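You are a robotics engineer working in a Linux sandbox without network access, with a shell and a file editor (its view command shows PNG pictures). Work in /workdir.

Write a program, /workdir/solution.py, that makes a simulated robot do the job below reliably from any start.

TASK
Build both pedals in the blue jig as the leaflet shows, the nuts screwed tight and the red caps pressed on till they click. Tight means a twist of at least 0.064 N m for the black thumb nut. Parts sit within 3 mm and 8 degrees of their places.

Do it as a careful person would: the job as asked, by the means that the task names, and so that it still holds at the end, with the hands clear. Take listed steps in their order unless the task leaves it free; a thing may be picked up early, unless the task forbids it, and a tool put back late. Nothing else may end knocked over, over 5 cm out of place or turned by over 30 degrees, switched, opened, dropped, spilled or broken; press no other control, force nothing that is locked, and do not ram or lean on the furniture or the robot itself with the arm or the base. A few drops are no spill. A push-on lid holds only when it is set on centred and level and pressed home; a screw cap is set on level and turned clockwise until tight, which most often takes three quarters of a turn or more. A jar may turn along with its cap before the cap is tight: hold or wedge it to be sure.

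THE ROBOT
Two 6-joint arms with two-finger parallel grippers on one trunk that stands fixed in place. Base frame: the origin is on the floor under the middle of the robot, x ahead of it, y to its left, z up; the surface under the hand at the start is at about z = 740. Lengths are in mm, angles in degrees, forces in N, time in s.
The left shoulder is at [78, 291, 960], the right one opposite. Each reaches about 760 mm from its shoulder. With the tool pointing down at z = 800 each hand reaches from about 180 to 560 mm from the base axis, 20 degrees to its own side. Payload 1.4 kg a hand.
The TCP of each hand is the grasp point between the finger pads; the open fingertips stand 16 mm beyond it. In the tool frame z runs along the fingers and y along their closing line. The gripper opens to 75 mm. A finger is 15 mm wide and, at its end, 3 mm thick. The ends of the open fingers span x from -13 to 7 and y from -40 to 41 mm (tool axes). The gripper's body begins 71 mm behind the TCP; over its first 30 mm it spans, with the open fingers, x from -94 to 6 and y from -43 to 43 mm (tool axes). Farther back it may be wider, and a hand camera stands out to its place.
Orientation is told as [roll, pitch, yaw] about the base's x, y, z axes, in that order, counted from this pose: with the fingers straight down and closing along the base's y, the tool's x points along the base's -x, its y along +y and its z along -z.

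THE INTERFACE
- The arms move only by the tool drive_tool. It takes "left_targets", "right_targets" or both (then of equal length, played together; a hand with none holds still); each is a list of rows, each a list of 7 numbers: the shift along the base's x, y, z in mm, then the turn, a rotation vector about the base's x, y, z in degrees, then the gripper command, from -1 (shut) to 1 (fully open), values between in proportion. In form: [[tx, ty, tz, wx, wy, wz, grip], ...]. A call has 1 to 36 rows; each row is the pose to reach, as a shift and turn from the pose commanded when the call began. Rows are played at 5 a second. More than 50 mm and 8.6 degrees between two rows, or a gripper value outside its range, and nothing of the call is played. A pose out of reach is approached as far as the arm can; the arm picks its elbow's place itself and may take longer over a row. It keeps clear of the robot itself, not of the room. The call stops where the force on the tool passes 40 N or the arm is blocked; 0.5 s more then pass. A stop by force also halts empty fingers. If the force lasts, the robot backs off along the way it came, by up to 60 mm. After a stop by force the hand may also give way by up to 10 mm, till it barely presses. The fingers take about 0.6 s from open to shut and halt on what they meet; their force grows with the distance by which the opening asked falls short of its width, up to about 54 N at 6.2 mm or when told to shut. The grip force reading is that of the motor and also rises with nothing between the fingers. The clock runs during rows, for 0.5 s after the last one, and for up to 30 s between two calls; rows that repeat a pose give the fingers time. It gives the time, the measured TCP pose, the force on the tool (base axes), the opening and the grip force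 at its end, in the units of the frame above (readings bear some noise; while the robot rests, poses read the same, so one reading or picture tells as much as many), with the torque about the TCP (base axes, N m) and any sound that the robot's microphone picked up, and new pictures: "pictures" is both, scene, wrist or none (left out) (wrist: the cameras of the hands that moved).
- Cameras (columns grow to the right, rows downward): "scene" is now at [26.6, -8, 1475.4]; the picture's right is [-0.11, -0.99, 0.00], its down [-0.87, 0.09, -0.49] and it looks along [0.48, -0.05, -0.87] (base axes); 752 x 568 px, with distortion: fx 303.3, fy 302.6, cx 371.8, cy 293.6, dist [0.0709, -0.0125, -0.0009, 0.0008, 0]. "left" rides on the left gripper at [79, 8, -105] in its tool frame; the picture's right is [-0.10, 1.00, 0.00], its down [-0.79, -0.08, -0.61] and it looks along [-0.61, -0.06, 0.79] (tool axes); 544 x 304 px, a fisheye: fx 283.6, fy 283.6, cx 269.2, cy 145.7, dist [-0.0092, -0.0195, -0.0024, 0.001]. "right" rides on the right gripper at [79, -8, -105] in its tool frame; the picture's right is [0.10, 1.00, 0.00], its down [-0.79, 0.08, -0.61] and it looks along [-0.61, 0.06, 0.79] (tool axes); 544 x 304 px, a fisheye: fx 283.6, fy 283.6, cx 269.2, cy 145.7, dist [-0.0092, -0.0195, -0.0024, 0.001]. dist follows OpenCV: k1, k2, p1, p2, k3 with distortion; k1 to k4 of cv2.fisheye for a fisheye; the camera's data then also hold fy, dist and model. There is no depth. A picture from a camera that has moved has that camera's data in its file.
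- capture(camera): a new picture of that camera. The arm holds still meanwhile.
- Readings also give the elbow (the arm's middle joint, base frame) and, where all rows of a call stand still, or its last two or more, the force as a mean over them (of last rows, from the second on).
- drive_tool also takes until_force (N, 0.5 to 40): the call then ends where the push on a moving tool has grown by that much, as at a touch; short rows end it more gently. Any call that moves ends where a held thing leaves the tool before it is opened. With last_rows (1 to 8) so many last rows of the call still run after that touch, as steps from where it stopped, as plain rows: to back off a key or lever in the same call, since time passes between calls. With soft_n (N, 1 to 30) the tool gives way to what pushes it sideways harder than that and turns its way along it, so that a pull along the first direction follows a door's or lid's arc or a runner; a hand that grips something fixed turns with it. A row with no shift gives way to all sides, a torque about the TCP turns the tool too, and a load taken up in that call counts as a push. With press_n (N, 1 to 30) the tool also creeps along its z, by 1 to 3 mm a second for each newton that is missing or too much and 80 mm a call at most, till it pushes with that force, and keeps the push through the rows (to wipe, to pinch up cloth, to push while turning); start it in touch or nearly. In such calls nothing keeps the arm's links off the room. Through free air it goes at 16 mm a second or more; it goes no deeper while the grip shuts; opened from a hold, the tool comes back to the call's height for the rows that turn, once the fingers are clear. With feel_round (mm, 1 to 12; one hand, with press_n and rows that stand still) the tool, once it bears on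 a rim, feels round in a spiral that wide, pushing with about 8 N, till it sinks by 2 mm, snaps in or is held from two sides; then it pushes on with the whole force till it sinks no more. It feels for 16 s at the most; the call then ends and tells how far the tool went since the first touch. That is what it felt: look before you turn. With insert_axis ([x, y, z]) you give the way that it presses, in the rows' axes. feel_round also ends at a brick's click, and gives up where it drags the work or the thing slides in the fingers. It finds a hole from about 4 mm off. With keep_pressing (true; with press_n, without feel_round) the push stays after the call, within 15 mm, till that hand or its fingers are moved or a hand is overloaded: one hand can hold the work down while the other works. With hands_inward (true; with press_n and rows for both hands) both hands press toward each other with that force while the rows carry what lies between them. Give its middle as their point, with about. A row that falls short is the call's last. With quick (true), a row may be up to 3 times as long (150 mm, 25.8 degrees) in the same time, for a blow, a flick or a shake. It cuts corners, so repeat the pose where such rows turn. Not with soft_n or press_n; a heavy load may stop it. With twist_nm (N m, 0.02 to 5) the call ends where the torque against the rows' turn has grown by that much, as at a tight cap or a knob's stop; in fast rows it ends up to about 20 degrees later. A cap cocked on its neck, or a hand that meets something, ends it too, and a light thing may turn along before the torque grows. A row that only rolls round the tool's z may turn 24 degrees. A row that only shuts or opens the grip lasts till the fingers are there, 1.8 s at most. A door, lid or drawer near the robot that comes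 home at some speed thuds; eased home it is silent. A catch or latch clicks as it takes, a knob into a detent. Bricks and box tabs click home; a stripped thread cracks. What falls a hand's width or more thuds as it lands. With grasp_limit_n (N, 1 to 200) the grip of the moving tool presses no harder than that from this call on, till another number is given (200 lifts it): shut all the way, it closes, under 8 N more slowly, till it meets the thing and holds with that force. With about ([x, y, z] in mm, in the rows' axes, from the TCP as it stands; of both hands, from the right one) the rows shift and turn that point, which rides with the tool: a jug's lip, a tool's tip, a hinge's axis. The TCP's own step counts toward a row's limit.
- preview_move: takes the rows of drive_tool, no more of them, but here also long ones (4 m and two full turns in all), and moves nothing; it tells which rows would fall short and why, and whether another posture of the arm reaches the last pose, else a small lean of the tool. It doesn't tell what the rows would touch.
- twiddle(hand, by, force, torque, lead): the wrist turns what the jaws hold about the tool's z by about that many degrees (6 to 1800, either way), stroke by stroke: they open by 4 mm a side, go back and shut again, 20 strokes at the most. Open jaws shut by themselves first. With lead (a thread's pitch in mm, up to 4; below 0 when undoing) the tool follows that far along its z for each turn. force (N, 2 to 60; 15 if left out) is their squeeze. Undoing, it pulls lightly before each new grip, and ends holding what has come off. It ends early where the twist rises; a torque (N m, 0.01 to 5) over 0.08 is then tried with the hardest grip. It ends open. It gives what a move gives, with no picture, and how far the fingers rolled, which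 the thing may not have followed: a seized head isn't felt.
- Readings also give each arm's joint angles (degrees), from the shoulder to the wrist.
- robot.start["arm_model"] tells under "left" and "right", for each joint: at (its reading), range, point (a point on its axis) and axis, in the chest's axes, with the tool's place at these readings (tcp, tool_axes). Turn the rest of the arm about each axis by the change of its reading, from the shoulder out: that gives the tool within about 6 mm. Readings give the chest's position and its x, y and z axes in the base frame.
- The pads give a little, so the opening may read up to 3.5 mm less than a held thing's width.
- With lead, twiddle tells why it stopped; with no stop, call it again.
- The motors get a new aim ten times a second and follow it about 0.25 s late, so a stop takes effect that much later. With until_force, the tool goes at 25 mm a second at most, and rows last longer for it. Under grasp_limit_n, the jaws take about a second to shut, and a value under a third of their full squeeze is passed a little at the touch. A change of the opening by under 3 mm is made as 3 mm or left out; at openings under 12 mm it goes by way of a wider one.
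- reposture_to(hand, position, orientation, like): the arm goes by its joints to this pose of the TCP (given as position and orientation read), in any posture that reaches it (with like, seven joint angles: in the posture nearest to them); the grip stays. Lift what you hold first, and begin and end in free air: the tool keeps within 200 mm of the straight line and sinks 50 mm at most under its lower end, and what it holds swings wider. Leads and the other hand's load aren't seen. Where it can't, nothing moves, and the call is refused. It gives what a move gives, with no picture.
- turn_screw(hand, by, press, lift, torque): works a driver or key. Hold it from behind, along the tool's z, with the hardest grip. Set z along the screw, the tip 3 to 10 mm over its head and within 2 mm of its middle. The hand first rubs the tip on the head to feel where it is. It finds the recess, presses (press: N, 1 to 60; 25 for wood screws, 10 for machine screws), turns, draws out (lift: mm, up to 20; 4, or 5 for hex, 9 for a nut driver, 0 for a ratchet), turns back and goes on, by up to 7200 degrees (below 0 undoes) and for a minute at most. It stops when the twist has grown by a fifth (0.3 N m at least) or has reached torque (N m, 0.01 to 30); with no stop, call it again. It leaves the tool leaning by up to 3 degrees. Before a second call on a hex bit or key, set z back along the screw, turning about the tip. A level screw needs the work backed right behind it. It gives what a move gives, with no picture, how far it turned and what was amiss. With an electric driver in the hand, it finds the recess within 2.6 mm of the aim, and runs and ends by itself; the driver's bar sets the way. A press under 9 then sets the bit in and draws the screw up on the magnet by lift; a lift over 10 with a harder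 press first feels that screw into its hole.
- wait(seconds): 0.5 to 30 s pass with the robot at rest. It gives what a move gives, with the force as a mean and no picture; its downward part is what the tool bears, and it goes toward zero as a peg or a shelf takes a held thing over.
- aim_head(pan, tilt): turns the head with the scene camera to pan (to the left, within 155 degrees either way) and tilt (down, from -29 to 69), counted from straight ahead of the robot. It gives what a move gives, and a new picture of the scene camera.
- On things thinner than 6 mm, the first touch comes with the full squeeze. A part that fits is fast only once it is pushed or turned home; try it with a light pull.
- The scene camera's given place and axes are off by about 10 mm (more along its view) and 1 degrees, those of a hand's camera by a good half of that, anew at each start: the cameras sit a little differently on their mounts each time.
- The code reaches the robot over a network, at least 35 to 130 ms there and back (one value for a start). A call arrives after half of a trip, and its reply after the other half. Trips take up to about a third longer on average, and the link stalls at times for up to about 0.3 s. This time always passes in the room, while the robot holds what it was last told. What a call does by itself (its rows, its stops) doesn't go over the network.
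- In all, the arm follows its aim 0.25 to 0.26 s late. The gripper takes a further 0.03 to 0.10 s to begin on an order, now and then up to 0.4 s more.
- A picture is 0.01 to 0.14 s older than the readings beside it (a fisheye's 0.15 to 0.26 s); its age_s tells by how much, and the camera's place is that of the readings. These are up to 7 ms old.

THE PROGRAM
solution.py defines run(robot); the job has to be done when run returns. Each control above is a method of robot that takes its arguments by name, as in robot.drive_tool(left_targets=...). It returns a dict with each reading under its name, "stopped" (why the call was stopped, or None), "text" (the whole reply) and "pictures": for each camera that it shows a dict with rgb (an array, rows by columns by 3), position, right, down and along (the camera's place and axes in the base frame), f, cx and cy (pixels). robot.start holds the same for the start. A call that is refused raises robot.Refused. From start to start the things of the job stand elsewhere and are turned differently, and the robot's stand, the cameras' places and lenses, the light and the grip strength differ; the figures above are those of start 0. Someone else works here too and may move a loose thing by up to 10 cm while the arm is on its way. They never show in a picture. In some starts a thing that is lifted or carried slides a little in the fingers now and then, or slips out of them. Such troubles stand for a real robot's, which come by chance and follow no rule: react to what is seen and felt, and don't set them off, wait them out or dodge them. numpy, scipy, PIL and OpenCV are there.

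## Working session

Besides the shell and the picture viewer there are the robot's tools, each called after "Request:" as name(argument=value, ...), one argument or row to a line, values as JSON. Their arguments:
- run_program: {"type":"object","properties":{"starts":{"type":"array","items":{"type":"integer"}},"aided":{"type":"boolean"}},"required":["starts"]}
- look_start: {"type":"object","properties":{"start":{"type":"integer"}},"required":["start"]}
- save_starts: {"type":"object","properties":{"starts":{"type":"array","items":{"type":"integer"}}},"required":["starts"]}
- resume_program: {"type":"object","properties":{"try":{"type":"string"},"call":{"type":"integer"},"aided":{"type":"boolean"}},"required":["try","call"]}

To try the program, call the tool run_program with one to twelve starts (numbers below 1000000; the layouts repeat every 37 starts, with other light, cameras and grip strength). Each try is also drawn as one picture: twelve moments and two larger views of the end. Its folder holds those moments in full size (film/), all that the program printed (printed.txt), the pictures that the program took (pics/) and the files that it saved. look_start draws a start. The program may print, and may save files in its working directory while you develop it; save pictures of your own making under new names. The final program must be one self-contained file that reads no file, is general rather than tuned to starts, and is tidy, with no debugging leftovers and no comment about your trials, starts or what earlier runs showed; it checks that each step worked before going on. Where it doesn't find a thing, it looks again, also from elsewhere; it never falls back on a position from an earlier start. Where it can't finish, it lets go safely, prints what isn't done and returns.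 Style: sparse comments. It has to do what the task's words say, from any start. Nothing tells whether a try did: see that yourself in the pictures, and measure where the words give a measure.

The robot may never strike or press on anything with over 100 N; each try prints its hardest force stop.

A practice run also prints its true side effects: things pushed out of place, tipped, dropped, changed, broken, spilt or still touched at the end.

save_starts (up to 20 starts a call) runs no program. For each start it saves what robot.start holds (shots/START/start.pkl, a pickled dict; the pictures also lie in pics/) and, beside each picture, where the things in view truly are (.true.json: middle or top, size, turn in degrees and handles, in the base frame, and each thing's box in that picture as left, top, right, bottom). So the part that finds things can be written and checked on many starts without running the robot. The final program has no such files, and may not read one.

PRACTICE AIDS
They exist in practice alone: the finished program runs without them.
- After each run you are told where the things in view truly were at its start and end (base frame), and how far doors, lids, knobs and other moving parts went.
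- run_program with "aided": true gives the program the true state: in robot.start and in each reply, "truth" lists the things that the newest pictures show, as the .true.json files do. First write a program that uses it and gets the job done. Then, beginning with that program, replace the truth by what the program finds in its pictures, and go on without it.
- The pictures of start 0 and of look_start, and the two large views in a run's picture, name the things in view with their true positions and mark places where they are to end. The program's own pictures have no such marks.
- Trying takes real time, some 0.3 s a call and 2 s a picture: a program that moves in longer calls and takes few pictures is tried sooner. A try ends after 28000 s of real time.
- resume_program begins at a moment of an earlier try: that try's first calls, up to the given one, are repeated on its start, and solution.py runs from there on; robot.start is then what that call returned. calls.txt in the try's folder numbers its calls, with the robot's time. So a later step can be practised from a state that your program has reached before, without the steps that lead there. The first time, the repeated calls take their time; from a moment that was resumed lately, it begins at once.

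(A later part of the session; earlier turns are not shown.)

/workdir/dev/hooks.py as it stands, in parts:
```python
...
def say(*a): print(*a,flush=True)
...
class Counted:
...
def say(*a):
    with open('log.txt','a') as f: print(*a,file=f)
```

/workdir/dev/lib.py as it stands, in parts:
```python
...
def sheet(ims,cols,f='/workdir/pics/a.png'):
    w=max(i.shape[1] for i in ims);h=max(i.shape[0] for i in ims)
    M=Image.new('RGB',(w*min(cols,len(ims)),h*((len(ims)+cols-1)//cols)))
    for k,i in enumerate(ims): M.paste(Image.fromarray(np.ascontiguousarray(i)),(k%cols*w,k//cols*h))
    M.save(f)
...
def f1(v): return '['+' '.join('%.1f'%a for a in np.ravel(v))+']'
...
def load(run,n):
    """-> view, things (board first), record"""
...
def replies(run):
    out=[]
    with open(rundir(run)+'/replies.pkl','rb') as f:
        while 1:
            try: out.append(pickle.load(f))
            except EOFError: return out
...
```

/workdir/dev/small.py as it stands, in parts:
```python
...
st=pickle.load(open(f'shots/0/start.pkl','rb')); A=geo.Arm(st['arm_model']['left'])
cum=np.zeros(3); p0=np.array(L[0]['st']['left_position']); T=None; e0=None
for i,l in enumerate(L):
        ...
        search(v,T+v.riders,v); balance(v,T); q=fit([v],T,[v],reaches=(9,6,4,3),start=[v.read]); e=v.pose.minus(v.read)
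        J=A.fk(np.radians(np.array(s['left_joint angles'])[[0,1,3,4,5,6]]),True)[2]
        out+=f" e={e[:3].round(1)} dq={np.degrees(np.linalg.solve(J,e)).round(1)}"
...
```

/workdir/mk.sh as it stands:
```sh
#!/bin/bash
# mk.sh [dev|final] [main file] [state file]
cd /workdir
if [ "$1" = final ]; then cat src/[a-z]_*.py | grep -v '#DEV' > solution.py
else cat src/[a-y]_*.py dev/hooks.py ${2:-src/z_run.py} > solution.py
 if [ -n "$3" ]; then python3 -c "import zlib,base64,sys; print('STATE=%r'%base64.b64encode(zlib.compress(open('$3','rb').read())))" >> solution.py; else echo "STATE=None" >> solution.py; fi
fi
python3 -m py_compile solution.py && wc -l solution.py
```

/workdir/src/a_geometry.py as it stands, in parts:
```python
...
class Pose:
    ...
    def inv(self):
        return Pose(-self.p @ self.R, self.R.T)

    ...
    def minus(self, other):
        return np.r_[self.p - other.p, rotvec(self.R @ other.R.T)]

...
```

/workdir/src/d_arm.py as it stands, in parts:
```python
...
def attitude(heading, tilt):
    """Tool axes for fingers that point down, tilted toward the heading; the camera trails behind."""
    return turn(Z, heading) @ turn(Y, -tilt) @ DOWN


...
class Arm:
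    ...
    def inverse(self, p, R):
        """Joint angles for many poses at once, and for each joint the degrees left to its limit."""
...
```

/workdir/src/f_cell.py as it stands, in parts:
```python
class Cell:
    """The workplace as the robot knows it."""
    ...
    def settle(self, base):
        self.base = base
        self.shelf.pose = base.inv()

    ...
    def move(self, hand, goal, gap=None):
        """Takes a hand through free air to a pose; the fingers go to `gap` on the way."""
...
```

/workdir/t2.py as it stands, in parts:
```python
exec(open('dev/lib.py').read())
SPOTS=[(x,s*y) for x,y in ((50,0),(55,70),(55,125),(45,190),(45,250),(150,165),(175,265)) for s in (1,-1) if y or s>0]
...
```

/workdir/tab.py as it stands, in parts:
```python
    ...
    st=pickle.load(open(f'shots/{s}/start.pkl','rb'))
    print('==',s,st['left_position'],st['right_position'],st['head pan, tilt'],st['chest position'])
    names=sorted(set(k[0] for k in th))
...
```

Request:
run_program(
  starts=[2,3,7,8,10,11,14,15,16,25,32,0],
)

```text
start 2: the program crashed; ended at 74 s after 29 calls; force stops 0; side effects: none; picture: runs/017_start2/film.png
truly, at the start (base frame, mm): pedal spindle middle [535.0, 355.0, 814.0], turned -90.0 degrees; green shaft seal middle [432.0, 230.0, 764.0], turned -90.0 degrees; large pedal bearing middle [432.0, 120.0, 765.0], turned -90.0 degrees; pedal body middle [711.0, 370.0, 754.0], turned -90.0 degrees; small pedal bearing middle [432.0, 285.0, 765.0], turned -90.0 degrees; brass bush middle [432.0, 175.0, 766.0], turned -90.0 degrees; amber reflector middle [520.0, 240.0, 782.0], turned -90.0 degrees; amber reflector middle [520.0, 295.0, 782.0], turned -90.0 degrees; pedal spindle middle [535.0, -205.0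, 814.0], turned -90.0 degrees; green shaft seal middle [432.0, -80.0, 764.0], turned -90.0 degrees; large pedal bearing middle [432.0, 30.0, 765.0], turned -90.0 degrees; pedal body middle [360.0, -174.0, 780.0], turned 70.0 degrees; small pedal bearing middle [432.0, -135.0, 765.0], turned -90.0 degrees; brass bush middle [432.0, -25.0, 766.0], turned -90.0 degrees; amber reflector middle [520.0, -90.0, 782.0], turned -90.0 degrees; amber reflector middle [520.0, -145.0, 782.0], turned -90.0 degrees
truly, at the end (base frame, mm): pedal spindle middle [535.0, 355.0, 814.0], turned -90.0 degrees; green shaft seal middle [432.0, 230.0, 764.0], turned -90.0 degrees; large pedal bearing middle [432.0, 120.0, 765.0], turned -90.0 degrees; pedal body middle [711.0, 370.0, 754.0], turned -90.0 degrees; small pedal bearing middle [432.0, 285.0, 765.0], turned -90.0 degrees; brass bush middle [432.0, 175.0, 766.0], turned -90.0 degrees; amber reflector middle [520.0, 240.0, 782.0], turned -90.0 degrees; amber reflector middle [520.0, 295.0, 782.0], turned -90.0 degrees; pedal spindle middle [535.0, -205.0, 814.0], turned -90.0 degrees; green shaft seal middle [432.0, -80.0, 764.0], turned -90.0 degrees; large pedal bearing middle [432.0, 30.0, 765.0], turned -90.0 degrees; pedal body middle [360.0, -174.0, 780.0], turned 70.0 degrees; small pedal bearing middle [432.0, -135.0, 765.0], turned -90.0 degrees; brass bush middle [432.0, -25.0, 766.0], turned -90.0 degrees; amber reflector middle [520.0, -90.0, 782.0], turned -90.0 degrees; amber reflector middle [520.0, -145.0, 782.0], turned -90.0 degrees
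Traceback (most recent call last):
  File "solution.py", line 1567, in run
    glance(c,np.array((75,60*s,0.)),hands=[h])
    ~~~~~~^^^^^^^^^^^^^^^^^^^^^^^^^^^^^^^^^^^^
  File "solution.py", line 1393, in glance
    cell.travel(hand, pose, FULL_GAP)
    ~~~~~~~~~~~^^^^^^^^^^^^^^^^^^^^^^
  File "solution.py", line 1148, in travel
    self.move(hand, goal, gap)
    ~~~~~~~~~^^^^^^^^^^^^^^^^^
  File "solution.py", line 1166, in move
    raise Trouble('the %s hand did not get through: %s' % (hand.side, reply['stopped']))
<run_path>.Trouble: the right hand did not get through: stopped in row 2 (right hand): the arm was blocked; the commanded pose is now the measured one

start 3: the program ran to its end; ended at 116 s after 38 calls; force stops 0; side effects: none; picture: runs/017_start3/film.png
truly, at the start (base frame, mm): pedal spindle middle [485.0, 255.0, 814.0], turned -90.0 degrees; green shaft seal middle [382.0, 130.0, 764.0], turned -90.0 degrees; large pedal bearing middle [382.0, 20.0, 765.0], turned -90.0 degrees; pedal body middle [646.0, 10.0, 753.0], turned -92.0 degrees; small pedal bearing middle [382.0, 185.0, 765.0], turned -90.0 degrees; brass bush middle [382.0, 75.0, 766.0], turned -90.0 degrees; amber reflector middle [470.0, 140.0, 782.0], turned -90.0 degrees; amber reflector middle [470.0, 195.0, 782.0], turned -90.0 degrees; pedal spindle middle [485.0, -305.0, 814.0], turned -90.0 degrees; green shaft seal middle [382.0, -180.0, 764.0], turned -90.0 degrees; large pedal bearing middle [382.0, -70.0, 765.0], turned -90.0 degrees; pedal body middle [314.0, -67.0, 780.0], turned -106.0 degrees; small pedal bearing middle [382.0, -235.0, 765.0], turned -90.0 degrees; brass bush middle [382.0, -125.0, 766.0], turned -90.0 degrees; amber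 reflector middle [470.0, -190.0, 782.0], turned -90.0 degrees; amber reflector middle [470.0, -245.0, 782.0], turned -90.0 degrees
truly, at the end (base frame, mm): pedal spindle middle [485.0, 255.0, 814.0], turned -90.0 degrees; green shaft seal middle [382.0, 130.0, 764.0], turned -90.0 degrees; large pedal bearing middle [382.0, 20.0, 765.0], turned -90.0 degrees; pedal body middle [646.0, 10.0, 753.0], turned -92.0 degrees; small pedal bearing middle [382.0, 185.0, 765.0], turned -90.0 degrees; brass bush middle [382.0, 75.0, 766.0], turned -90.0 degrees; amber reflector middle [470.0, 140.0, 782.0], turned -90.0 degrees; amber reflector middle [470.0, 195.0, 782.0], turned -90.0 degrees; pedal spindle middle [485.0, -305.0, 814.0], turned -90.0 degrees; green shaft seal middle [382.0, -180.0, 764.0], turned -90.0 degrees; large pedal bearing middle [382.0, -70.0, 765.0], turned -90.0 degrees; pedal body middle [314.0, -67.0, 780.0], turned -106.0 degrees; small pedal bearing middle [382.0, -235.0, 765.0], turned -90.0 degrees; brass bush middle [382.0, -125.0, 766.0], turned -90.0 degrees; amber reflector middle [470.0, -190.0, 782.0], turned -90.0 degrees; amber reflector middle [470.0, -245.0, 782.0], turned -90.0 degrees

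start 7: the program crashed; ended at 67 s after 27 calls; force stops 0; side effects: none; picture: runs/017_start7/film.png
truly, at the start (base frame, mm): pedal spindle middle [335.0, 205.0, 814.0], turned -90.0 degrees; green shaft seal middle [232.0, 80.0, 764.0], turned -90.0 degrees; large pedal bearing middle [232.0, -30.0, 765.0], turned -90.0 degrees; pedal body middle [290.0, 235.0, 792.0], turned -99.0 degrees; small pedal bearing middle [232.0, 135.0, 765.0], turned -90.0 degrees; brass bush middle [232.0, 25.0, 766.0], turned -90.0 degrees; amber reflector middle [320.0, 90.0, 782.0], turned -90.0 degrees; amber reflector middle [320.0, 145.0, 782.0], turned -90.0 degrees; pedal spindle middle [335.0, -355.0, 814.0], turned -90.0 degrees; green shaft seal middle [232.0, -230.0, 764.0], turned -90.0 degrees; large pedal bearing middle [232.0, -120.0, 765.0], turned -90.0 degrees; pedal body middle [223.0, -450.0, 764.0], turned 179.0 degrees; small pedal bearing middle [232.0, -285.0, 765.0], turned -90.0 degrees; brass bush middle [232.0, -175.0, 766.0], turned -90.0 degrees; amber reflector middle [320.0, -240.0, 782.0], turned -90.0 degrees; amber reflector middle [320.0, -295.0, 782.0], turned -90.0 degrees
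truly, at the end (base frame, mm): pedal spindle middle [335.0, 205.0, 814.0], turned -90.0 degrees; green shaft seal middle [232.0, 80.0, 764.0], turned -90.0 degrees; large pedal bearing middle [232.0, -30.0, 765.0], turned -90.0 degrees; pedal body middle [290.0, 235.0, 792.0], turned -99.0 degrees; small pedal bearing middle [232.0, 135.0, 765.0], turned -90.0 degrees; brass bush middle [232.0, 25.0, 766.0], turned -90.0 degrees; amber reflector middle [320.0, 90.0, 782.0], turned -90.0 degrees; amber reflector middle [320.0, 145.0, 782.0], turned -90.0 degrees; pedal spindle middle [335.0, -355.0, 814.0], turned -90.0 degrees; green shaft seal middle [232.0, -230.0, 764.0], turned -90.0 degrees; large pedal bearing middle [232.0, -120.0, 765.0], turned -90.0 degrees; pedal body middle [223.0, -450.0, 764.0], turned 179.0 degrees; small pedal bearing middle [232.0, -285.0, 765.0], turned -90.0 degrees; brass bush middle [232.0, -175.0, 766.0], turned -90.0 degrees; amber reflector middle [320.0, -240.0, 782.0], turned -90.0 degrees; amber reflector middle [320.0, -295.0, 782.0], turned -90.0 degrees
Traceback (most recent call last):
  File "solution.py", line 1572, in run
    views.append(glance(c,p,views,hands=[h] if s>0 else None)); ids.append(len(LOG)-1)
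                 ~~~~~~^^^^^^^^^^^^^^^^^^^^^^^^^^^^^^^^^^^^^^
  File "solution.py", line 1393, in glance
    cell.travel(hand, pose, FULL_GAP)
    ~~~~~~~~~~~^^^^^^^^^^^^^^^^^^^^^^
  File "solution.py", line 1148, in travel
    self.move(hand, goal, gap)
    ~~~~~~~~~^^^^^^^^^^^^^^^^^
  File "solution.py", line 1166, in move
    raise Trouble('the %s hand did not get through: %s' % (hand.side, reply['stopped']))
<run_path>.Trouble: the right hand did not get through: None

start 8: the program ran to its end; ended at 104 s after 35 calls; force stops 0; side effects: none; picture: runs/017_start8/film.png
truly, at the start (base frame, mm): pedal spindle middle [485.0, 205.0, 814.0], turned -90.0 degrees; green shaft seal middle [382.0, 80.0, 764.0], turned -90.0 degrees; large pedal bearing middle [382.0, -30.0, 765.0], turned -90.0 degrees; pedal body middle [646.0, 153.0, 756.0], turned 122.0 degrees; small pedal bearing middle [382.0, 135.0, 765.0], turned -90.0 degrees; brass bush middle [382.0, 25.0, 766.0], turned -90.0 degrees; amber reflector middle [470.0, 90.0, 782.0], turned -90.0 degrees; amber reflector middle [470.0, 145.0, 782.0], turned -90.0 degrees; pedal spindle middle [485.0, -355.0, 814.0], turned -90.0 degrees; green shaft seal middle [382.0, -230.0, 764.0], turned -90.0 degrees; large pedal bearing middle [382.0, -120.0, 765.0], turned -90.0 degrees; pedal body middle [498.0, -415.0, 780.0], turned -17.0 degrees; small pedal bearing middle [382.0, -285.0, 765.0], turned -90.0 degrees; brass bush middle [382.0, -175.0, 766.0], turned -90.0 degrees; amber reflector middle [470.0, -240.0, 782.0], turned -90.0 degrees; amber reflector middle [470.0, -295.0, 782.0], turned -90.0 degrees
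truly, at the end (base frame, mm): pedal spindle middle [485.0, 205.0, 814.0], turned -90.0 degrees; green shaft seal middle [382.0, 80.0, 764.0], turned -90.0 degrees; large pedal bearing middle [382.0, -30.0, 765.0], turned -90.0 degrees; pedal body middle [646.0, 153.0, 756.0], turned 122.0 degrees; small pedal bearing middle [382.0, 135.0, 765.0], turned -90.0 degrees; brass bush middle [382.0, 25.0, 766.0], turned -90.0 degrees; amber reflector middle [470.0, 90.0, 782.0], turned -90.0 degrees; amber reflector middle [470.0, 145.0, 782.0], turned -90.0 degrees; pedal spindle middle [485.0, -355.0, 814.0], turned -90.0 degrees; green shaft seal middle [382.0, -230.0, 764.0], turned -90.0 degrees; large pedal bearing middle [382.0, -120.0, 765.0], turned -90.0 degrees; pedal body middle [498.0, -415.0, 780.0], turned -17.0 degrees; small pedal bearing middle [382.0, -285.0, 765.0], turned -90.0 degrees; brass bush middle [382.0, -175.0, 766.0], turned -90.0 degrees; amber reflector middle [470.0, -240.0, 782.0], turned -90.0 degrees; amber reflector middle [470.0, -295.0, 782.0], turned -90.0 degrees

start 10: the program ran to its end; ended at 94 s after 35 calls; force stops 0; side effects: none; picture: runs/017_start10/film.png
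truly, at the start (base frame, mm): pedal spindle middle [383.0, 258.0, 814.0], turned -89.0 degrees; green shaft seal middle [282.0, 130.0, 764.0], turned -90.0 degrees; large pedal bearing middle [282.0, 20.0, 765.0], turned -90.0 degrees; pedal body middle [424.0, 224.0, 772.0], turned 51.0 degrees; small pedal bearing middle [282.0, 185.0, 765.0], turned -90.0 degrees; brass bush middle [282.0, 75.0, 766.0], turned -90.0 degrees; amber reflector middle [370.0, 140.0, 782.0], turned -90.0 degrees; amber reflector middle [370.0, 195.0, 782.0], turned -90.0 degrees; pedal spindle middle [385.0, -305.0, 814.0], turned -90.0 degrees; green shaft seal middle [282.0, -180.0, 764.0], turned -90.0 degrees; large pedal bearing middle [282.0, -70.0, 765.0], turned -90.0 degrees; pedal body middle [312.0, -373.0, 780.0], turned -176.0 degrees; small pedal bearing middle [282.0, -235.0, 765.0], turned -90.0 degrees; brass bush middle [282.0, -125.0, 766.0], turned -90.0 degrees; amber reflector middle [370.0, -190.0, 782.0], turned -90.0 degrees; amber reflector middle [370.0, -245.0, 782.0], turned -90.0 degrees
truly, at the end (base frame, mm): pedal spindle middle [383.0, 258.0, 814.0], turned -89.0 degrees; green shaft seal middle [282.0, 130.0, 764.0], turned -90.0 degrees; large pedal bearing middle [282.0, 20.0, 765.0], turned -90.0 degrees; pedal body middle [424.0, 224.0, 772.0], turned 51.0 degrees; small pedal bearing middle [282.0, 185.0, 765.0], turned -90.0 degrees; brass bush middle [282.0, 75.0, 766.0], turned -90.0 degrees; amber reflector middle [370.0, 140.0, 782.0], turned -90.0 degrees; amber reflector middle [370.0, 195.0, 782.0], turned -90.0 degrees; pedal spindle middle [385.0, -305.0, 814.0], turned -90.0 degrees; green shaft seal middle [282.0, -180.0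, 764.0], turned -90.0 degrees; large pedal bearing middle [282.0, -70.0, 765.0], turned -90.0 degrees; pedal body middle [312.0, -373.0, 780.0], turned -176.0 degrees; small pedal bearing middle [282.0, -235.0, 765.0], turned -90.0 degrees; brass bush middle [282.0, -125.0, 766.0], turned -90.0 degrees; amber reflector middle [370.0, -190.0, 782.0], turned -90.0 degrees; amber reflector middle [370.0, -245.0, 782.0], turned -90.0 degrees

start 11: the program ran to its end; ended at 103 s after 37 calls; force stops 0; side effects: none; picture: runs/017_start11/film.png
truly, at the start (base frame, mm): pedal spindle middle [485.0, 305.0, 814.0], turned -90.0 degrees; green shaft seal middle [382.0, 180.0, 764.0], turned -90.0 degrees; large pedal bearing middle [382.0, 70.0, 765.0], turned -90.0 degrees; pedal body middle [663.0, 45.0, 753.0], turned 86.0 degrees; small pedal bearing middle [382.0, 235.0, 765.0], turned -90.0 degrees; brass bush middle [382.0, 125.0, 766.0], turned -90.0 degrees; amber reflector middle [470.0, 190.0, 782.0], turned -90.0 degrees; amber reflector middle [470.0, 245.0, 782.0], turned -90.0 degrees; pedal spindle middle [485.0, -255.0, 814.0], turned -90.0 degrees; green shaft seal middle [382.0, -130.0, 764.0], turned -90.0 degrees; large pedal bearing middle [382.0, -20.0, 765.0], turned -90.0 degrees; pedal body middle [402.0, -306.0, 780.0], turned 180.0 degrees; small pedal bearing middle [382.0, -185.0, 765.0], turned -90.0 degrees; brass bush middle [382.0, -75.0, 766.0], turned -90.0 degrees; amber reflector middle [470.0, -140.0, 782.0], turned -90.0 degrees; amber reflector middle [470.0, -195.0, 782.0], turned -90.0 degrees
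truly, at the end (base frame, mm): pedal spindle middle [485.0, 305.0, 814.0], turned -90.0 degrees; green shaft seal middle [382.0, 180.0, 764.0], turned -90.0 degrees; large pedal bearing middle [382.0, 70.0, 765.0], turned -90.0 degrees; pedal body middle [663.0, 45.0, 753.0], turned 86.0 degrees; small pedal bearing middle [382.0, 235.0, 765.0], turned -90.0 degrees; brass bush middle [382.0, 125.0, 766.0], turned -90.0 degrees; amber reflector middle [470.0, 190.0, 782.0], turned -90.0 degrees; amber reflector middle [470.0, 245.0, 782.0], turned -90.0 degrees; pedal spindle middle [485.0, -255.0, 814.0], turned -90.0 degrees; green shaft seal middle [382.0, -130.0, 764.0], turned -90.0 degrees; large pedal bearing middle [382.0, -20.0, 765.0], turned -90.0 degrees; pedal body middle [402.0, -306.0, 780.0], turned 180.0 degrees; small pedal bearing middle [382.0, -185.0, 765.0], turned -90.0 degrees; brass bush middle [382.0, -75.0, 766.0], turned -90.0 degrees; amber reflector middle [470.0, -140.0, 782.0], turned -90.0 degrees; amber reflector middle [470.0, -195.0, 782.0], turned -90.0 degrees

start 14: the program ran to its end; ended at 113 s after 37 calls; force stops 0; side effects: none; picture: runs/017_start14/film.png
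truly, at the start (base frame, mm): pedal spindle middle [435.0, 255.0, 814.0], turned -90.0 degrees; green shaft seal middle [332.0, 130.0, 764.0], turned -90.0 degrees; large pedal bearing middle [332.0, 20.0, 765.0], turned -90.0 degrees; pedal body middle [598.0, 248.0, 757.0], turned 121.0 degrees; small pedal bearing middle [332.0, 185.0, 765.0], turned -90.0 degrees; brass bush middle [332.0, 75.0, 766.0], turned -90.0 degrees; amber reflector middle [420.0, 140.0, 782.0], turned -90.0 degrees; amber reflector middle [420.0, 195.0, 782.0], turned -90.0 degrees; pedal spindle middle [435.0, -305.0, 814.0], turned -90.0 degrees; green shaft seal middle [332.0, -180.0, 764.0], turned -90.0 degrees; large pedal bearing middle [332.0, -70.0, 765.0], turned -90.0 degrees; pedal body middle [575.0, -231.0, 783.0], turned 39.0 degrees; small pedal bearing middle [332.0, -235.0, 765.0], turned -90.0 degrees; brass bush middle [332.0, -125.0, 766.0], turned -90.0 degrees; amber reflector middle [420.0, -190.0, 782.0], turned -90.0 degrees; amber reflector middle [420.0, -245.0, 782.0], turned -90.0 degrees
truly, at the end (base frame, mm): pedal spindle middle [435.0, 255.0, 814.0], turned -90.0 degrees; green shaft seal middle [332.0, 130.0, 764.0], turned -90.0 degrees; large pedal bearing middle [332.0, 20.0, 765.0], turned -90.0 degrees; pedal body middle [598.0, 248.0, 757.0], turned 121.0 degrees; small pedal bearing middle [332.0, 185.0, 765.0], turned -90.0 degrees; brass bush middle [332.0, 75.0, 766.0], turned -90.0 degrees; amber reflector middle [420.0, 140.0, 782.0], turned -90.0 degrees; amber reflector middle [420.0, 195.0, 782.0], turned -90.0 degrees; pedal spindle middle [435.0, -305.0, 814.0], turned -90.0 degrees; green shaft seal middle [332.0, -180.0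, 764.0], turned -90.0 degrees; large pedal bearing middle [332.0, -70.0, 765.0], turned -90.0 degrees; pedal body middle [575.0, -231.0, 783.0], turned 39.0 degrees; small pedal bearing middle [332.0, -235.0, 765.0], turned -90.0 degrees; brass bush middle [332.0, -125.0, 766.0], turned -90.0 degrees; amber reflector middle [420.0, -190.0, 782.0], turned -90.0 degrees; amber reflector middle [420.0, -245.0, 782.0], turned -90.0 degrees

start 15: the program ran to its end; ended at 99 s after 35 calls; force stops 0; side effects: none; picture: runs/017_start15/film.png
truly, at the start (base frame, mm): pedal spindle middle [535.0, 255.0, 814.0], turned -90.0 degrees; green shaft seal middle [432.0, 130.0, 764.0], turned -90.0 degrees; large pedal bearing middle [432.0, 20.0, 765.0], turned -90.0 degrees; pedal body middle [648.0, 118.0, 766.0], turned -162.0 degrees; small pedal bearing middle [432.0, 185.0, 765.0], turned -90.0 degrees; brass bush middle [432.0, 75.0, 766.0], turned -90.0 degrees; amber reflector middle [520.0, 140.0, 782.0], turned -90.0 degrees; amber reflector middle [520.0, 195.0, 782.0], turned -90.0 degrees; pedal spindle middle [535.0, -305.0, 814.0], turned -90.0 degrees; green shaft seal middle [432.0, -180.0, 764.0], turned -90.0 degrees; large pedal bearing middle [432.0, -70.0, 765.0], turned -90.0 degrees; pedal body middle [578.0, -384.0, 756.0], turned -27.0 degrees; small pedal bearing middle [432.0, -235.0, 765.0], turned -90.0 degrees; brass bush middle [432.0, -125.0, 766.0], turned -90.0 degrees; amber reflector middle [520.0, -190.0, 782.0], turned -90.0 degrees; amber reflector middle [520.0, -245.0, 782.0], turned -90.0 degrees
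truly, at the end (base frame, mm): pedal spindle middle [535.0, 255.0, 814.0], turned -90.0 degrees; green shaft seal middle [432.0, 130.0, 764.0], turned -90.0 degrees; large pedal bearing middle [432.0, 20.0, 765.0], turned -90.0 degrees; pedal body middle [648.0, 118.0, 766.0], turned -162.0 degrees; small pedal bearing middle [432.0, 185.0, 765.0], turned -90.0 degrees; brass bush middle [432.0, 75.0, 766.0], turned -90.0 degrees; amber reflector middle [520.0, 140.0, 782.0], turned -90.0 degrees; amber reflector middle [520.0, 195.0, 782.0], turned -90.0 degrees; pedal spindle middle [535.0, -305.0, 814.0], turned -90.0 degrees; green shaft seal middle [432.0, -180.0, 764.0], turned -90.0 degrees; large pedal bearing middle [432.0, -70.0, 765.0], turned -90.0 degrees; pedal body middle [578.0, -384.0, 756.0], turned -27.0 degrees; small pedal bearing middle [432.0, -235.0, 765.0], turned -90.0 degrees; brass bush middle [432.0, -125.0, 766.0], turned -90.0 degrees; amber reflector middle [520.0, -190.0, 782.0], turned -90.0 degrees; amber reflector middle [520.0, -245.0, 782.0], turned -90.0 degrees

start 16: the program ran to its end; ended at 108 s after 36 calls; force stops 0; side effects: none; picture: runs/017_start16/film.png
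truly, at the start (base frame, mm): pedal spindle middle [485.0, 255.0, 814.0], turned -90.0 degrees; green shaft seal middle [382.0, 130.0, 764.0], turned -90.0 degrees; large pedal bearing middle [382.0, 20.0, 765.0], turned -90.0 degrees; pedal body middle [598.0, 249.0, 792.0], turned 36.0 degrees; small pedal bearing middle [382.0, 185.0, 765.0], turned -90.0 degrees; brass bush middle [382.0, 75.0, 766.0], turned -90.0 degrees; amber reflector middle [470.0, 140.0, 782.0], turned -90.0 degrees; amber reflector middle [470.0, 195.0, 782.0], turned -90.0 degrees; pedal spindle middle [485.0, -305.0, 814.0], turned -90.0 degrees; green shaft seal middle [382.0, -180.0, 764.0], turned -90.0 degrees; large pedal bearing middle [382.0, -70.0, 765.0], turned -90.0 degrees; pedal body middle [416.0, -398.0, 764.0], turned 168.0 degrees; small pedal bearing middle [382.0, -235.0, 765.0], turned -90.0 degrees; brass bush middle [382.0, -125.0, 766.0], turned -90.0 degrees; amber reflector middle [470.0, -190.0, 782.0], turned -90.0 degrees; amber reflector middle [470.0, -245.0, 782.0], turned -90.0 degrees
truly, at the end (base frame, mm): pedal spindle middle [485.0, 255.0, 814.0], turned -90.0 degrees; green shaft seal middle [382.0, 130.0, 764.0], turned -90.0 degrees; large pedal bearing middle [382.0, 20.0, 765.0], turned -90.0 degrees; pedal body middle [598.0, 249.0, 792.0], turned 36.0 degrees; small pedal bearing middle [382.0, 185.0, 765.0], turned -90.0 degrees; brass bush middle [382.0, 75.0, 766.0], turned -90.0 degrees; amber reflector middle [470.0, 140.0, 782.0], turned -90.0 degrees; amber reflector middle [470.0, 195.0, 782.0], turned -90.0 degrees; pedal spindle middle [485.0, -305.0, 814.0], turned -90.0 degrees; green shaft seal middle [382.0, -180.0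, 764.0], turned -90.0 degrees; large pedal bearing middle [382.0, -70.0, 765.0], turned -90.0 degrees; pedal body middle [416.0, -398.0, 764.0], turned 168.0 degrees; small pedal bearing middle [382.0, -235.0, 765.0], turned -90.0 degrees; brass bush middle [382.0, -125.0, 766.0], turned -90.0 degrees; amber reflector middle [470.0, -190.0, 782.0], turned -90.0 degrees; amber reflector middle [470.0, -245.0, 782.0], turned -90.0 degrees

start 25: the program ran to its end; ended at 96 s after 35 calls; force stops 0; side effects: none; picture: runs/017_start25/film.png
truly, at the start (base frame, mm): pedal spindle middle [535.0, 305.0, 814.0], turned -90.0 degrees; green shaft seal middle [432.0, 180.0, 764.0], turned -90.0 degrees; large pedal bearing middle [432.0, 70.0, 765.0], turned -90.0 degrees; pedal body middle [670.0, 208.0, 783.0], turned 151.0 degrees; small pedal bearing middle [432.0, 235.0, 765.0], turned -90.0 degrees; brass bush middle [432.0, 125.0, 766.0], turned -90.0 degrees; amber reflector middle [520.0, 190.0, 782.0], turned -90.0 degrees; amber reflector middle [520.0, 245.0, 782.0], turned -90.0 degrees; pedal spindle middle [535.0, -255.0, 814.0], turned -90.0 degrees; green shaft seal middle [432.0, -130.0, 764.0], turned -90.0 degrees; large pedal bearing middle [432.0, -20.0, 765.0], turned -90.0 degrees; pedal body middle [702.0, -142.0, 753.0], turned -85.0 degrees; small pedal bearing middle [432.0, -185.0, 765.0], turned -90.0 degrees; brass bush middle [432.0, -75.0, 766.0], turned -90.0 degrees; amber reflector middle [520.0, -140.0, 782.0], turned -90.0 degrees; amber reflector middle [520.0, -195.0, 782.0], turned -90.0 degrees
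truly, at the end (base frame, mm): pedal spindle middle [535.0, 305.0, 814.0], turned -90.0 degrees; green shaft seal middle [432.0, 180.0, 764.0], turned -90.0 degrees; large pedal bearing middle [432.0, 70.0, 765.0], turned -90.0 degrees; pedal body middle [670.0, 208.0, 783.0], turned 151.0 degrees; small pedal bearing middle [432.0, 235.0, 765.0], turned -90.0 degrees; brass bush middle [432.0, 125.0, 766.0], turned -90.0 degrees; amber reflector middle [520.0, 190.0, 782.0], turned -90.0 degrees; amber reflector middle [520.0, 245.0, 782.0], turned -90.0 degrees; pedal spindle middle [535.0, -255.0, 814.0], turned -90.0 degrees; green shaft seal middle [432.0, -130.0, 764.0], turned -90.0 degrees; large pedal bearing middle [432.0, -20.0, 765.0], turned -90.0 degrees; pedal body middle [702.0, -142.0, 753.0], turned -85.0 degrees; small pedal bearing middle [432.0, -185.0, 765.0], turned -90.0 degrees; brass bush middle [432.0, -75.0, 766.0], turned -90.0 degrees; amber reflector middle [520.0, -140.0, 782.0], turned -90.0 degrees; amber reflector middle [520.0, -195.0, 782.0], turned -90.0 degrees

start 32: the program ran to its end; ended at 99 s after 35 calls; force stops 0; side effects: none; picture: runs/017_start32/film.png
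truly, at the start (base frame, mm): pedal spindle middle [535.0, 155.0, 814.0], turned -90.0 degrees; green shaft seal middle [432.0, 30.0, 764.0], turned -90.0 degrees; large pedal bearing middle [432.0, -80.0, 765.0], turned -90.0 degrees; pedal body middle [648.0, 148.0, 792.0], turned 59.0 degrees; small pedal bearing middle [432.0, 85.0, 765.0], turned -90.0 degrees; brass bush middle [432.0, -25.0, 766.0], turned -90.0 degrees; amber reflector middle [520.0, 40.0, 782.0], turned -90.0 degrees; amber reflector middle [520.0, 95.0, 782.0], turned -90.0 degrees; pedal spindle middle [535.0, -405.0, 814.0], turned -90.0 degrees; green shaft seal middle [432.0, -280.0, 764.0], turned -90.0 degrees; large pedal bearing middle [432.0, -170.0, 765.0], turned -90.0 degrees; pedal body middle [599.0, -379.0, 792.0], turned 1.0 degrees; small pedal bearing middle [432.0, -335.0, 765.0], turned -90.0 degrees; brass bush middle [432.0, -225.0, 766.0], turned -90.0 degrees; amber reflector middle [520.0, -290.0, 782.0], turned -90.0 degrees; amber reflector middle [520.0, -345.0, 782.0], turned -90.0 degrees
truly, at the end (base frame, mm): pedal spindle middle [535.0, 155.0, 814.0], turned -90.0 degrees; green shaft seal middle [432.0, 30.0, 764.0], turned -90.0 degrees; large pedal bearing middle [432.0, -80.0, 765.0], turned -90.0 degrees; pedal body middle [648.0, 148.0, 792.0], turned 59.0 degrees; small pedal bearing middle [432.0, 85.0, 765.0], turned -90.0 degrees; brass bush middle [432.0, -25.0, 766.0], turned -90.0 degrees; amber reflector middle [520.0, 40.0, 782.0], turned -90.0 degrees; amber reflector middle [520.0, 95.0, 782.0], turned -90.0 degrees; pedal spindle middle [535.0, -405.0, 814.0], turned -90.0 degrees; green shaft seal middle [432.0, -280.0, 764.0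], turned -90.0 degrees; large pedal bearing middle [432.0, -170.0, 765.0], turned -90.0 degrees; pedal body middle [599.0, -379.0, 792.0], turned 1.0 degrees; small pedal bearing middle [432.0, -335.0, 765.0], turned -90.0 degrees; brass bush middle [432.0, -225.0, 766.0], turned -90.0 degrees; amber reflector middle [520.0, -290.0, 782.0], turned -90.0 degrees; amber reflector middle [520.0, -345.0, 782.0], turned -90.0 degrees

start 0: the program ran to its end; ended at 102 s after 36 calls; force stops 0; side effects: none; picture: runs/017_start0/film.png
truly, at the start (base frame, mm): pedal spindle middle [435.0, 255.0, 814.0], turned -90.0 degrees; green shaft seal middle [332.0, 130.0, 764.0], turned -90.0 degrees; large pedal bearing middle [332.0, 20.0, 765.0], turned -90.0 degrees; pedal body middle [512.0, 190.0, 796.0], turned -90.0 degrees; small pedal bearing middle [332.0, 185.0, 765.0], turned -90.0 degrees; brass bush middle [332.0, 75.0, 766.0], turned -90.0 degrees; amber reflector middle [420.0, 140.0, 782.0], turned -90.0 degrees; amber reflector middle [420.0, 195.0, 782.0], turned -90.0 degrees; pedal spindle middle [435.0, -305.0, 814.0], turned -90.0 degrees; green shaft seal middle [332.0, -180.0, 764.0], turned -90.0 degrees; large pedal bearing middle [332.0, -70.0, 765.0], turned -90.0 degrees; pedal body middle [380.0, -207.0, 792.0], turned -99.0 degrees; small pedal bearing middle [332.0, -235.0, 765.0], turned -90.0 degrees; brass bush middle [332.0, -125.0, 766.0], turned -90.0 degrees; amber reflector middle [420.0, -190.0, 782.0], turned -90.0 degrees; amber reflector middle [420.0, -245.0, 782.0], turned -90.0 degrees
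truly, at the end (base frame, mm): pedal spindle middle [435.0, 255.0, 814.0], turned -90.0 degrees; green shaft seal middle [332.0, 130.0, 764.0], turned -90.0 degrees; large pedal bearing middle [332.0, 20.0, 765.0], turned -90.0 degrees; pedal body middle [512.0, 190.0, 796.0], turned -90.0 degrees; small pedal bearing middle [332.0, 185.0, 765.0], turned -90.0 degrees; brass bush middle [332.0, 75.0, 766.0], turned -90.0 degrees; amber reflector middle [420.0, 140.0, 782.0], turned -90.0 degrees; amber reflector middle [420.0, 195.0, 782.0], turned -90.0 degrees; pedal spindle middle [435.0, -305.0, 814.0], turned -90.0 degrees; green shaft seal middle [332.0, -180.0, 764.0], turned -90.0 degrees; large pedal bearing middle [332.0, -70.0, 765.0], turned -90.0 degrees; pedal body middle [380.0, -207.0, 792.0], turned -99.0 degrees; small pedal bearing middle [332.0, -235.0, 765.0], turned -90.0 degrees; brass bush middle [332.0, -125.0, 766.0], turned -90.0 degrees; amber reflector middle [420.0, -190.0, 782.0], turned -90.0 degrees; amber reflector middle [420.0, -245.0, 782.0], turned -90.0 degrees
```

```bash
cd /workdir; export OMP_NUM_THREADS=1; cut -c1-170 runs/017_start2/log.txt; tail -7 runs/017_start7/log.txt | cut -c1-170; python3 - <<'E'
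exec(open('dev/lib.py').read())
for run in ('017_start2','017_start7'):
    R=replies(run)
    for n,name,k,r in R[-2:]:
        t=k.get('right_targets') or k.get('left_targets') or []
        print(n,name,len(t),[f1(x[:6]) for x in t[:3]],[f1(x[:6]) for x in t[-1:]]); print('  ',r['left_position'],r['left_joint angles'],r['right_position'],r['right_joint angles'],r['right_contact_force'],r['stopped'])
    print(R[-1][3]['text'][:600])
E
```

```text
cal 0.9734410561002531
cal 0.9569707274610193
base [437.1 74.7 752.0] -0.1
body [('0.41', '[259.0 282.0]'), ('0.31', '[-63.0 -254.0]')]
cap [('0.43', '[199.0 192.0]'), ('0.42', '[245.0 -34.0]'), ('0.27', '[259.0 404.0]'), ('0.19', '[297.0 224.0]'), ('0.18', '[339.0 292.0]')]
  #0 l 605 0.89 e[4.3 1.0 -0.4][-2.2 0.5 0.4]
  #1 l 485 0.82 e[-0.4 1.0 -0.5][-0.4 0.1 0.1]
body [259.0 282.0 19.0] (-30, 40) [175.6 331.9 136.2] t 16
  #2 l 402 0.94 e[0.2 -0.8 -0.1][-0.0 0.2 -0.2]
body [259.0 282.0 19.0] (119, -20) [168.6 241.2 136.5] t 26
  #3 l 178 0.88 e[-0.2 -1.9 -1.1][-0.0 0.3 -0.5]
body [259.0 282.0 19.0] (45, 29) [142.9 165.1 120.9] t 30
  #4 l 395 0.85 e[0.8 0.3 -0.3][-0.2 0.2 0.1]
cap [199.0 192.0 7.5] (-104, -20) [101.1 210.3 122.1] t 40
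  #5 l 621 0.87 e[-0.4 -0.8 0.5][0.2 -0.0 -0.3]
cap [199.0 192.0 7.5] (30, 20) [74.9 119.9 138.8] t 49
  #6 l 667 0.83 e[-0.4 0.2 -0.5][-0.2 0.0 0.1]
cap [199.0 192.0 7.5] (-60, 40) [148.8 276.4 121.5] t 56
  #7 l 454 0.90 e[-1.4 -1.4 0.0][0.0 -0.0 -0.3]
cap [245.0 -34.0 7.5] (-61, 40) [195.0 50.0 123.1] t 59
  #8 l 607 0.87 e[0.1 -0.0 -0.6][0.1 -0.1 -0.1]
cap [245.0 -34.0 7.5] (-15, 20) [107.5 2.5 133.5] t 63
  #9 l 257 0.85 e[-0.0 0.3 0.3][0.2 -0.0 -0.1]
cap [245.0 -34.0 7.5] (15, 40) [150.9 -58.6 124.5] t 65
  #6 l 509 0.90 e[0.4 1.1 -0.9][0.1 -0.0 0.1]
cap [83.0 108.0 7.5] (60, -10) [165.2 50.4 119.3] t 49
  #7 r 729 0.89 e[-1.4 -15.2 -0.8][-2.7 -1.0 -0.4]
  #8 r 517 0.67 e[-0.5 2.6 -2.1][0.9 -0.3 -0.3]
body [-9.0 -368.0 19.0] (29, 11) [-26.5 -372.4 114.6] t 61
  #9 r 550 0.90 e[-0.0 -1.0 0.9][-0.1 -0.0 0.0]
body [-9.0 -368.0 19.0] (-30, 10) [-1.0 -258.0 127.6] t 66
28 drive_tool 33 ['[2.4 16.4 5.4 0.5 1.0 0.3]', '[4.9 32.8 10.7 1.0 1.9 0.6]', '[6.2 48.4 15.2 1.4 2.9 0.8]'] ['[-335.4 452.7 108.7 -8.5 30.9 5.3]']
   [247.4, 465.9, 990.3] [-38.7, -4.9, 0.0, 106.1, 68.9, 89.2, -19.1] [246.3, -453.9, 990.6] [-38.4, -4.8, 0.0, 105.9, 71.0, 86.8, -18.7] [8.8, 16.2, 0.0] None
29 drive_tool 21 ['[15.9 17.9 -1.9 2.3 1.2 -0.9]', '[33.9 29.7 -4.8 3.5 1.2 -2.8]', '[51.5 43.0 -8.0 4.8 1.4 -4.7]'] ['[169.7 435.2 -124.5 13.1 15.6 -39.4]']
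   [247.4, 466.0, 990.3] [-38.7, -4.8, 0.0, 106.1, 68.9, 89.3, -19.0] [246.5, -447.2, 992.2] [-37.5, -4.2, 0.0, 105.1, 72.8, 86.6, -16.8] [-0.5, 1.8, -0.1] stopped in row 2 (right hand): the arm was blocked; the commanded pose is now the measured one
time: 73.8
left_position: [247.4, 466.0, 990.3]
left_orientation: [2.6, -9.6, 19.4]
left_contact_force: [-0.1, 0.5, 0.1]
left_moment: [0.0, 0.03, 0.04]
left_finger_gap: 74.9
left_grip_force: 0.2
left_joint angles: [-38.7, -4.8, 0.0, 106.1, 68.9, 89.3, -19.0]
left_elbow: [58.1, 298.8, 1223.0]
right_position: [246.5, -447.2, 992.2]
right_orientation: [1.4, -7.1, -20.7]
right_contact_force: [-0.5, 1.8, -0.1]
right_moment: [0.02, 0.02, -0.05]
right_finger_gap: 74.9
right_grip_force: 0.1
right_joint angles: [-37.5, -4.2, 0.0, 105.1, 72.8, 86.6, -16.8]
right_elbow: [60.0, -299.9, 1223.0]
right joint
26 capture 0 [] []Traceback (most recent call last):
  File "<stdin>", line 6, in <module>
KeyError: 'left_position'
```

```bash
cd /workdir; export OMP_NUM_THREADS=1; python3 - <<'E'
exec(open('dev/lib.py').read())
R=replies('017_start7')
for n,name,k,r in R[-4:]:
    if name=='drive_tool':
        t=k.get('right_targets') or k.get('left_targets') or []
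        print(n,name,len(t),[f1(x[:6]) for x in t[:3]],[f1(x[:6]) for x in t[-1:]]); print('  ',r['right_position'],r['right_joint angles'],r['right_contact_force'],r['stopped'])
print(R[-1][3]['text'][-500:])
R=replies('017_start2')
print(R[-1][3]['text'][-400:])
for n,name,k,r in R:
    if name=='drive_tool': print(n,r['time'],r['right_position'],r['right_contact_force'],r['right_joint angles'][:4],end=' | ')
E
```

```text
24 drive_tool 16 ['[0.0 12.0 2.8 0.1 1.1 -5.2]', '[1.5 21.9 6.4 0.1 2.2 -10.2]', '[3.2 32.1 10.0 0.1 3.0 -15.3]'] ['[21.9 119.3 6.9 0.9 3.4 -59.2]']
   [232.2, -330.6, 881.3] [-13.7, -17.6, 0.0, 141.4, 46.9, 90.5, 16.4] [-0.1, -0.1, 2.1] None
25 drive_tool 2 ['[-0.2 0.1 -3.2 -0.1 -0.0 -0.0]', '[-0.2 0.1 -3.2 -0.1 -0.0 -0.0]'] ['[-0.2 0.1 -3.2 -0.1 -0.0 -0.0]']
   [232.1, -330.6, 881.3] [-13.7, -17.6, 0.0, 141.4, 46.9, 90.5, 16.3] [0.4, -1.2, 1.6] None
27 drive_tool 29 ['[1.0 -5.3 2.9 -0.7 0.5 3.4]', '[2.0 -10.7 5.7 -1.4 1.1 6.8]', '[3.3 -15.9 6.3 -2.1 1.7 10.3]'] ['[85.2 -148.5 6.0 -9.7 17.0 103.8]']
   [232.0, -330.6, 881.3] [-13.7, -17.6, 0.0, 141.4, 46.9, 90.5, 16.3] [-0.7, -0.1, 1.2] None
t: [0.01, -0.01, 0.02]
right_finger_gap: 75.0
right_grip_force: 0.0
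right_joint angles: [-13.7, -17.6, 0.0, 141.4, 46.9, 90.5, 16.3]
right_elbow: [2.2, -286.1, 1212.2]
right hand out of reach, approached as far as the arm can: row 1 (row 1: the arm would meet the robot's body; short by 6.0 mm and 4.0 degrees)
right joints allow a turn about the tool's z of: [110.0, 0.0]
chest position: [0.1, -0.1, 960.1]
chest axes: [[1.0, 0.0, 0.0], [0.0, 1.0, 0.0], [0.0, 0.0, 1.0]]
head pan, tilt: [-0.1, 58.0]
6.6, -16.8]
right_elbow: [60.0, -299.9, 1223.0]
right joints allow a turn about the tool's z of: [140.0, -100.0]
the right forearm leant on something, up to 25 N
chest position: [-0.0, -0.0, 960.0]
chest axes: [[1.0, 0.0, 0.0], [0.0, 1.0, 0.0], [0.0, 0.0, 1.0]]
head pan, tilt: [0.0, 58.0]
stops so far: 1
stopped in row 2 (right hand): the arm was blocked; the commanded pose is now the measured one
1 3.1 [293.8, -410.6, 974.6] [-0.6, -0.6, -0.8] [-21.5, 5.6, 0.0, 100.0] | 2 5.2 [248.5, -453.5, 990.0] [7.6, 9.5, 0.0] [-38.1, -4.9, 0.0, 106.1] | 3 6.1 [246.4, -453.9, 990.6] [9.7, 15.4, 0.0] [-38.4, -4.8, 0.0, 105.9] | 5 12.7 [246.4, -453.9, 990.6] [9.1, 16.2, -0.1] [-38.4, -4.8, 0.0, 105.9] | 7 16.2 [246.5, -453.9, 990.6] [8.6, 16.0, -0.2] [-38.4, -4.8, 0.0, 105.9] | 9 24.4 [246.5, -454.0, 990.5] [9.2, 15.7, -0.3] [-38.4, -4.8, 0.0, 105.9] | 10 25.6 [246.5, -454.0, 990.5] [8.9, 15.4, 0.2] [-38.4, -4.8, 0.0, 105.9] | 12 30.2 [246.5, -454.0, 990.5] [10.3, 16.1, 0.0] [-38.4, -4.8, 0.0, 105.9] | 14 38.3 [246.5, -454.0, 990.5] [9.8, 15.8, -0.6] [-38.4, -4.8, 0.0, 105.9] | 15 39.7 [246.5, -454.0, 990.5] [9.1, 15.4, -0.8] [-38.4, -4.8, 0.0, 105.9] | 17 47.8 [246.5, -454.0, 990.5] [8.2, 16.5, -0.3] [-38.4, -4.8, 0.0, 105.9] | 18 48.8 [246.4, -454.0, 990.5] [9.9, 16.8, -0.1] [-38.4, -4.8, 0.0, 105.9] | 20 56.2 [246.4, -454.0, 990.5] [8.3, 16.4, -0.2] [-38.4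, -4.8, 0.0, 105.9] | 22 59.3 [246.4, -454.0, 990.5] [8.1, 16.9, -0.8] [-38.4, -4.8, 0.0, 105.9] | 24 62.7 [246.4, -454.0, 990.5] [9.0, 17.2, -1.7] [-38.4, -4.8, 0.0, 105.9] | 26 65.3 [246.4, -454.0, 990.5] [9.4, 16.1, -0.3] [-38.4, -4.8, 0.0, 105.9] | 28 72.8 [246.3, -453.9, 990.6] [8.8, 16.2, 0.0] [-38.4, -4.8, 0.0, 105.9] | 29 73.8 [246.5, -447.2, 992.2] [-0.5, 1.8, -0.1] [-37.5, -4.2, 0.0, 105.1] | 
```

View /workdir/runs/017_start2/film.png

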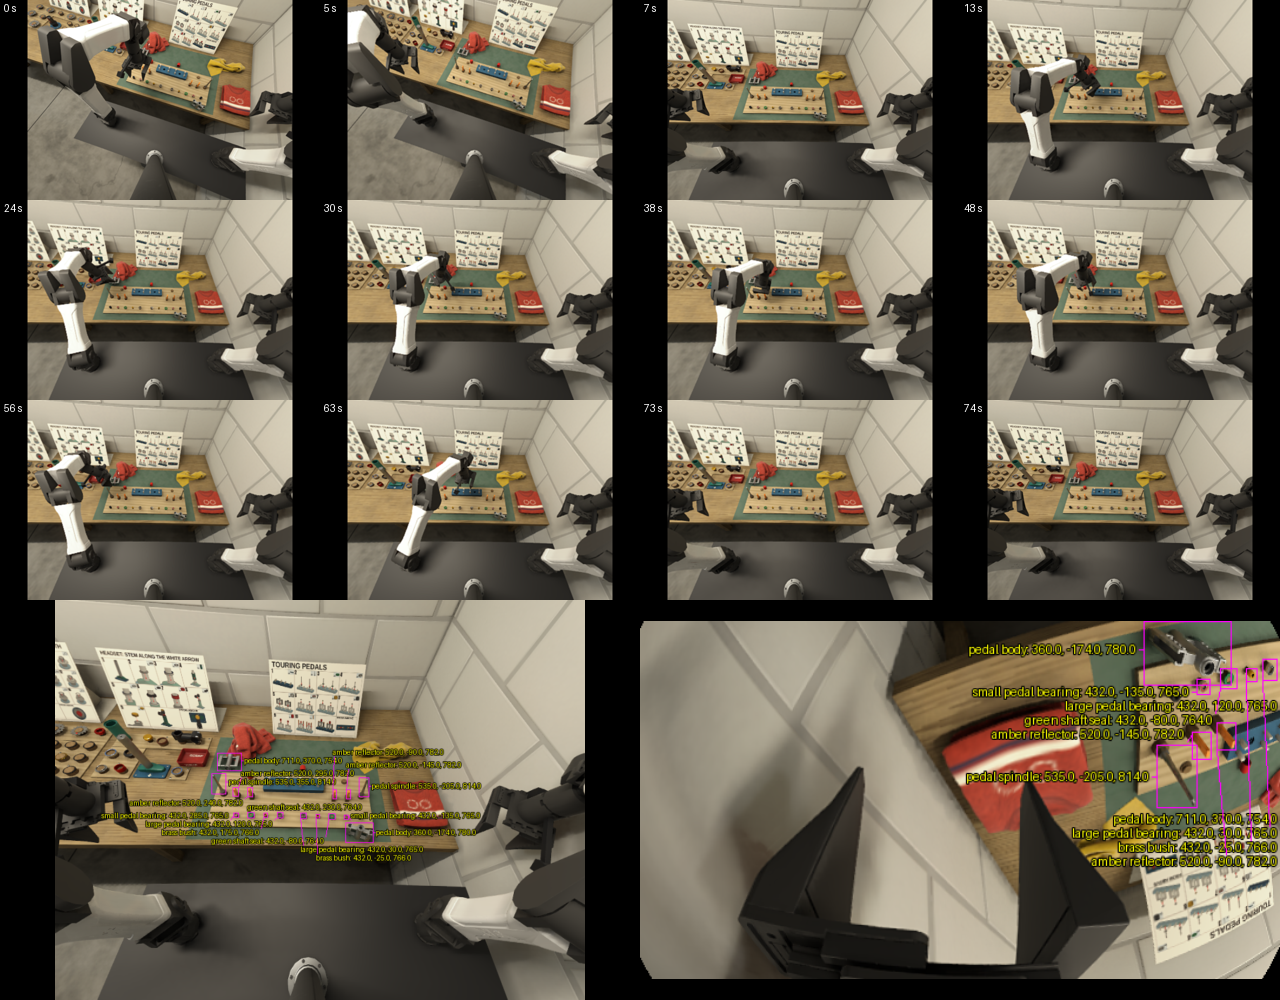

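```bash
cd /workdir; export OMP_NUM_THREADS=1; cat > dev/x5.py <<'E'


def run(robot):
    c=Cell(Counted(robot)); robot=c.robot; c.settle(c.base); L,R=c.hands
    c.move(L,c.base.inv()@Pose((250,390,1000),attitude(20,10)))
    c.move(R,c.base.inv()@Pose((400,-200,930),attitude(0,10)))
    rng=np.random.default_rng(0); out=[]
    for k in range(260):
        A=attitude(rng.uniform(-90,120),rng.uniform(-35,45)); y=rng.uniform(-420,20); z=rng.choice([770,770,800,850,900,950])
        a=Pose((370,y,z),A); b=Pose((120,y+rng.uniform(-40,40),z),A)
        if R.arm.inverse(a.p[None],A[None])[1].min()<6: continue
        rows=[[*map(float,np.r_[s[:3],np.degrees(s[3:])]),1.0] for s in (a.minus(R.sent),b.minus(R.sent))]
        try: r=robot.preview_move(right_targets=rows)
        except robot.Refused as e: say(e); continue
        out.append((a.p,b.p,A,r['text']))
    pickle.dump(out,open('data.pkl','wb'))
E
./mk.sh dev dev/x5.py; python3 - <<'E'
exec(open('dev/lib.py').read())
ims=[pickle.load(open(f'runs/017_start{n}/data.pkl','rb'))['scene'][0]['rgb'][:420,330:] for n in (25,32)]
sheet([cv2.resize(i,None,fx=1.5,fy=1.5) for i in ims],2)
E
```

```text
1571 solution.py
```

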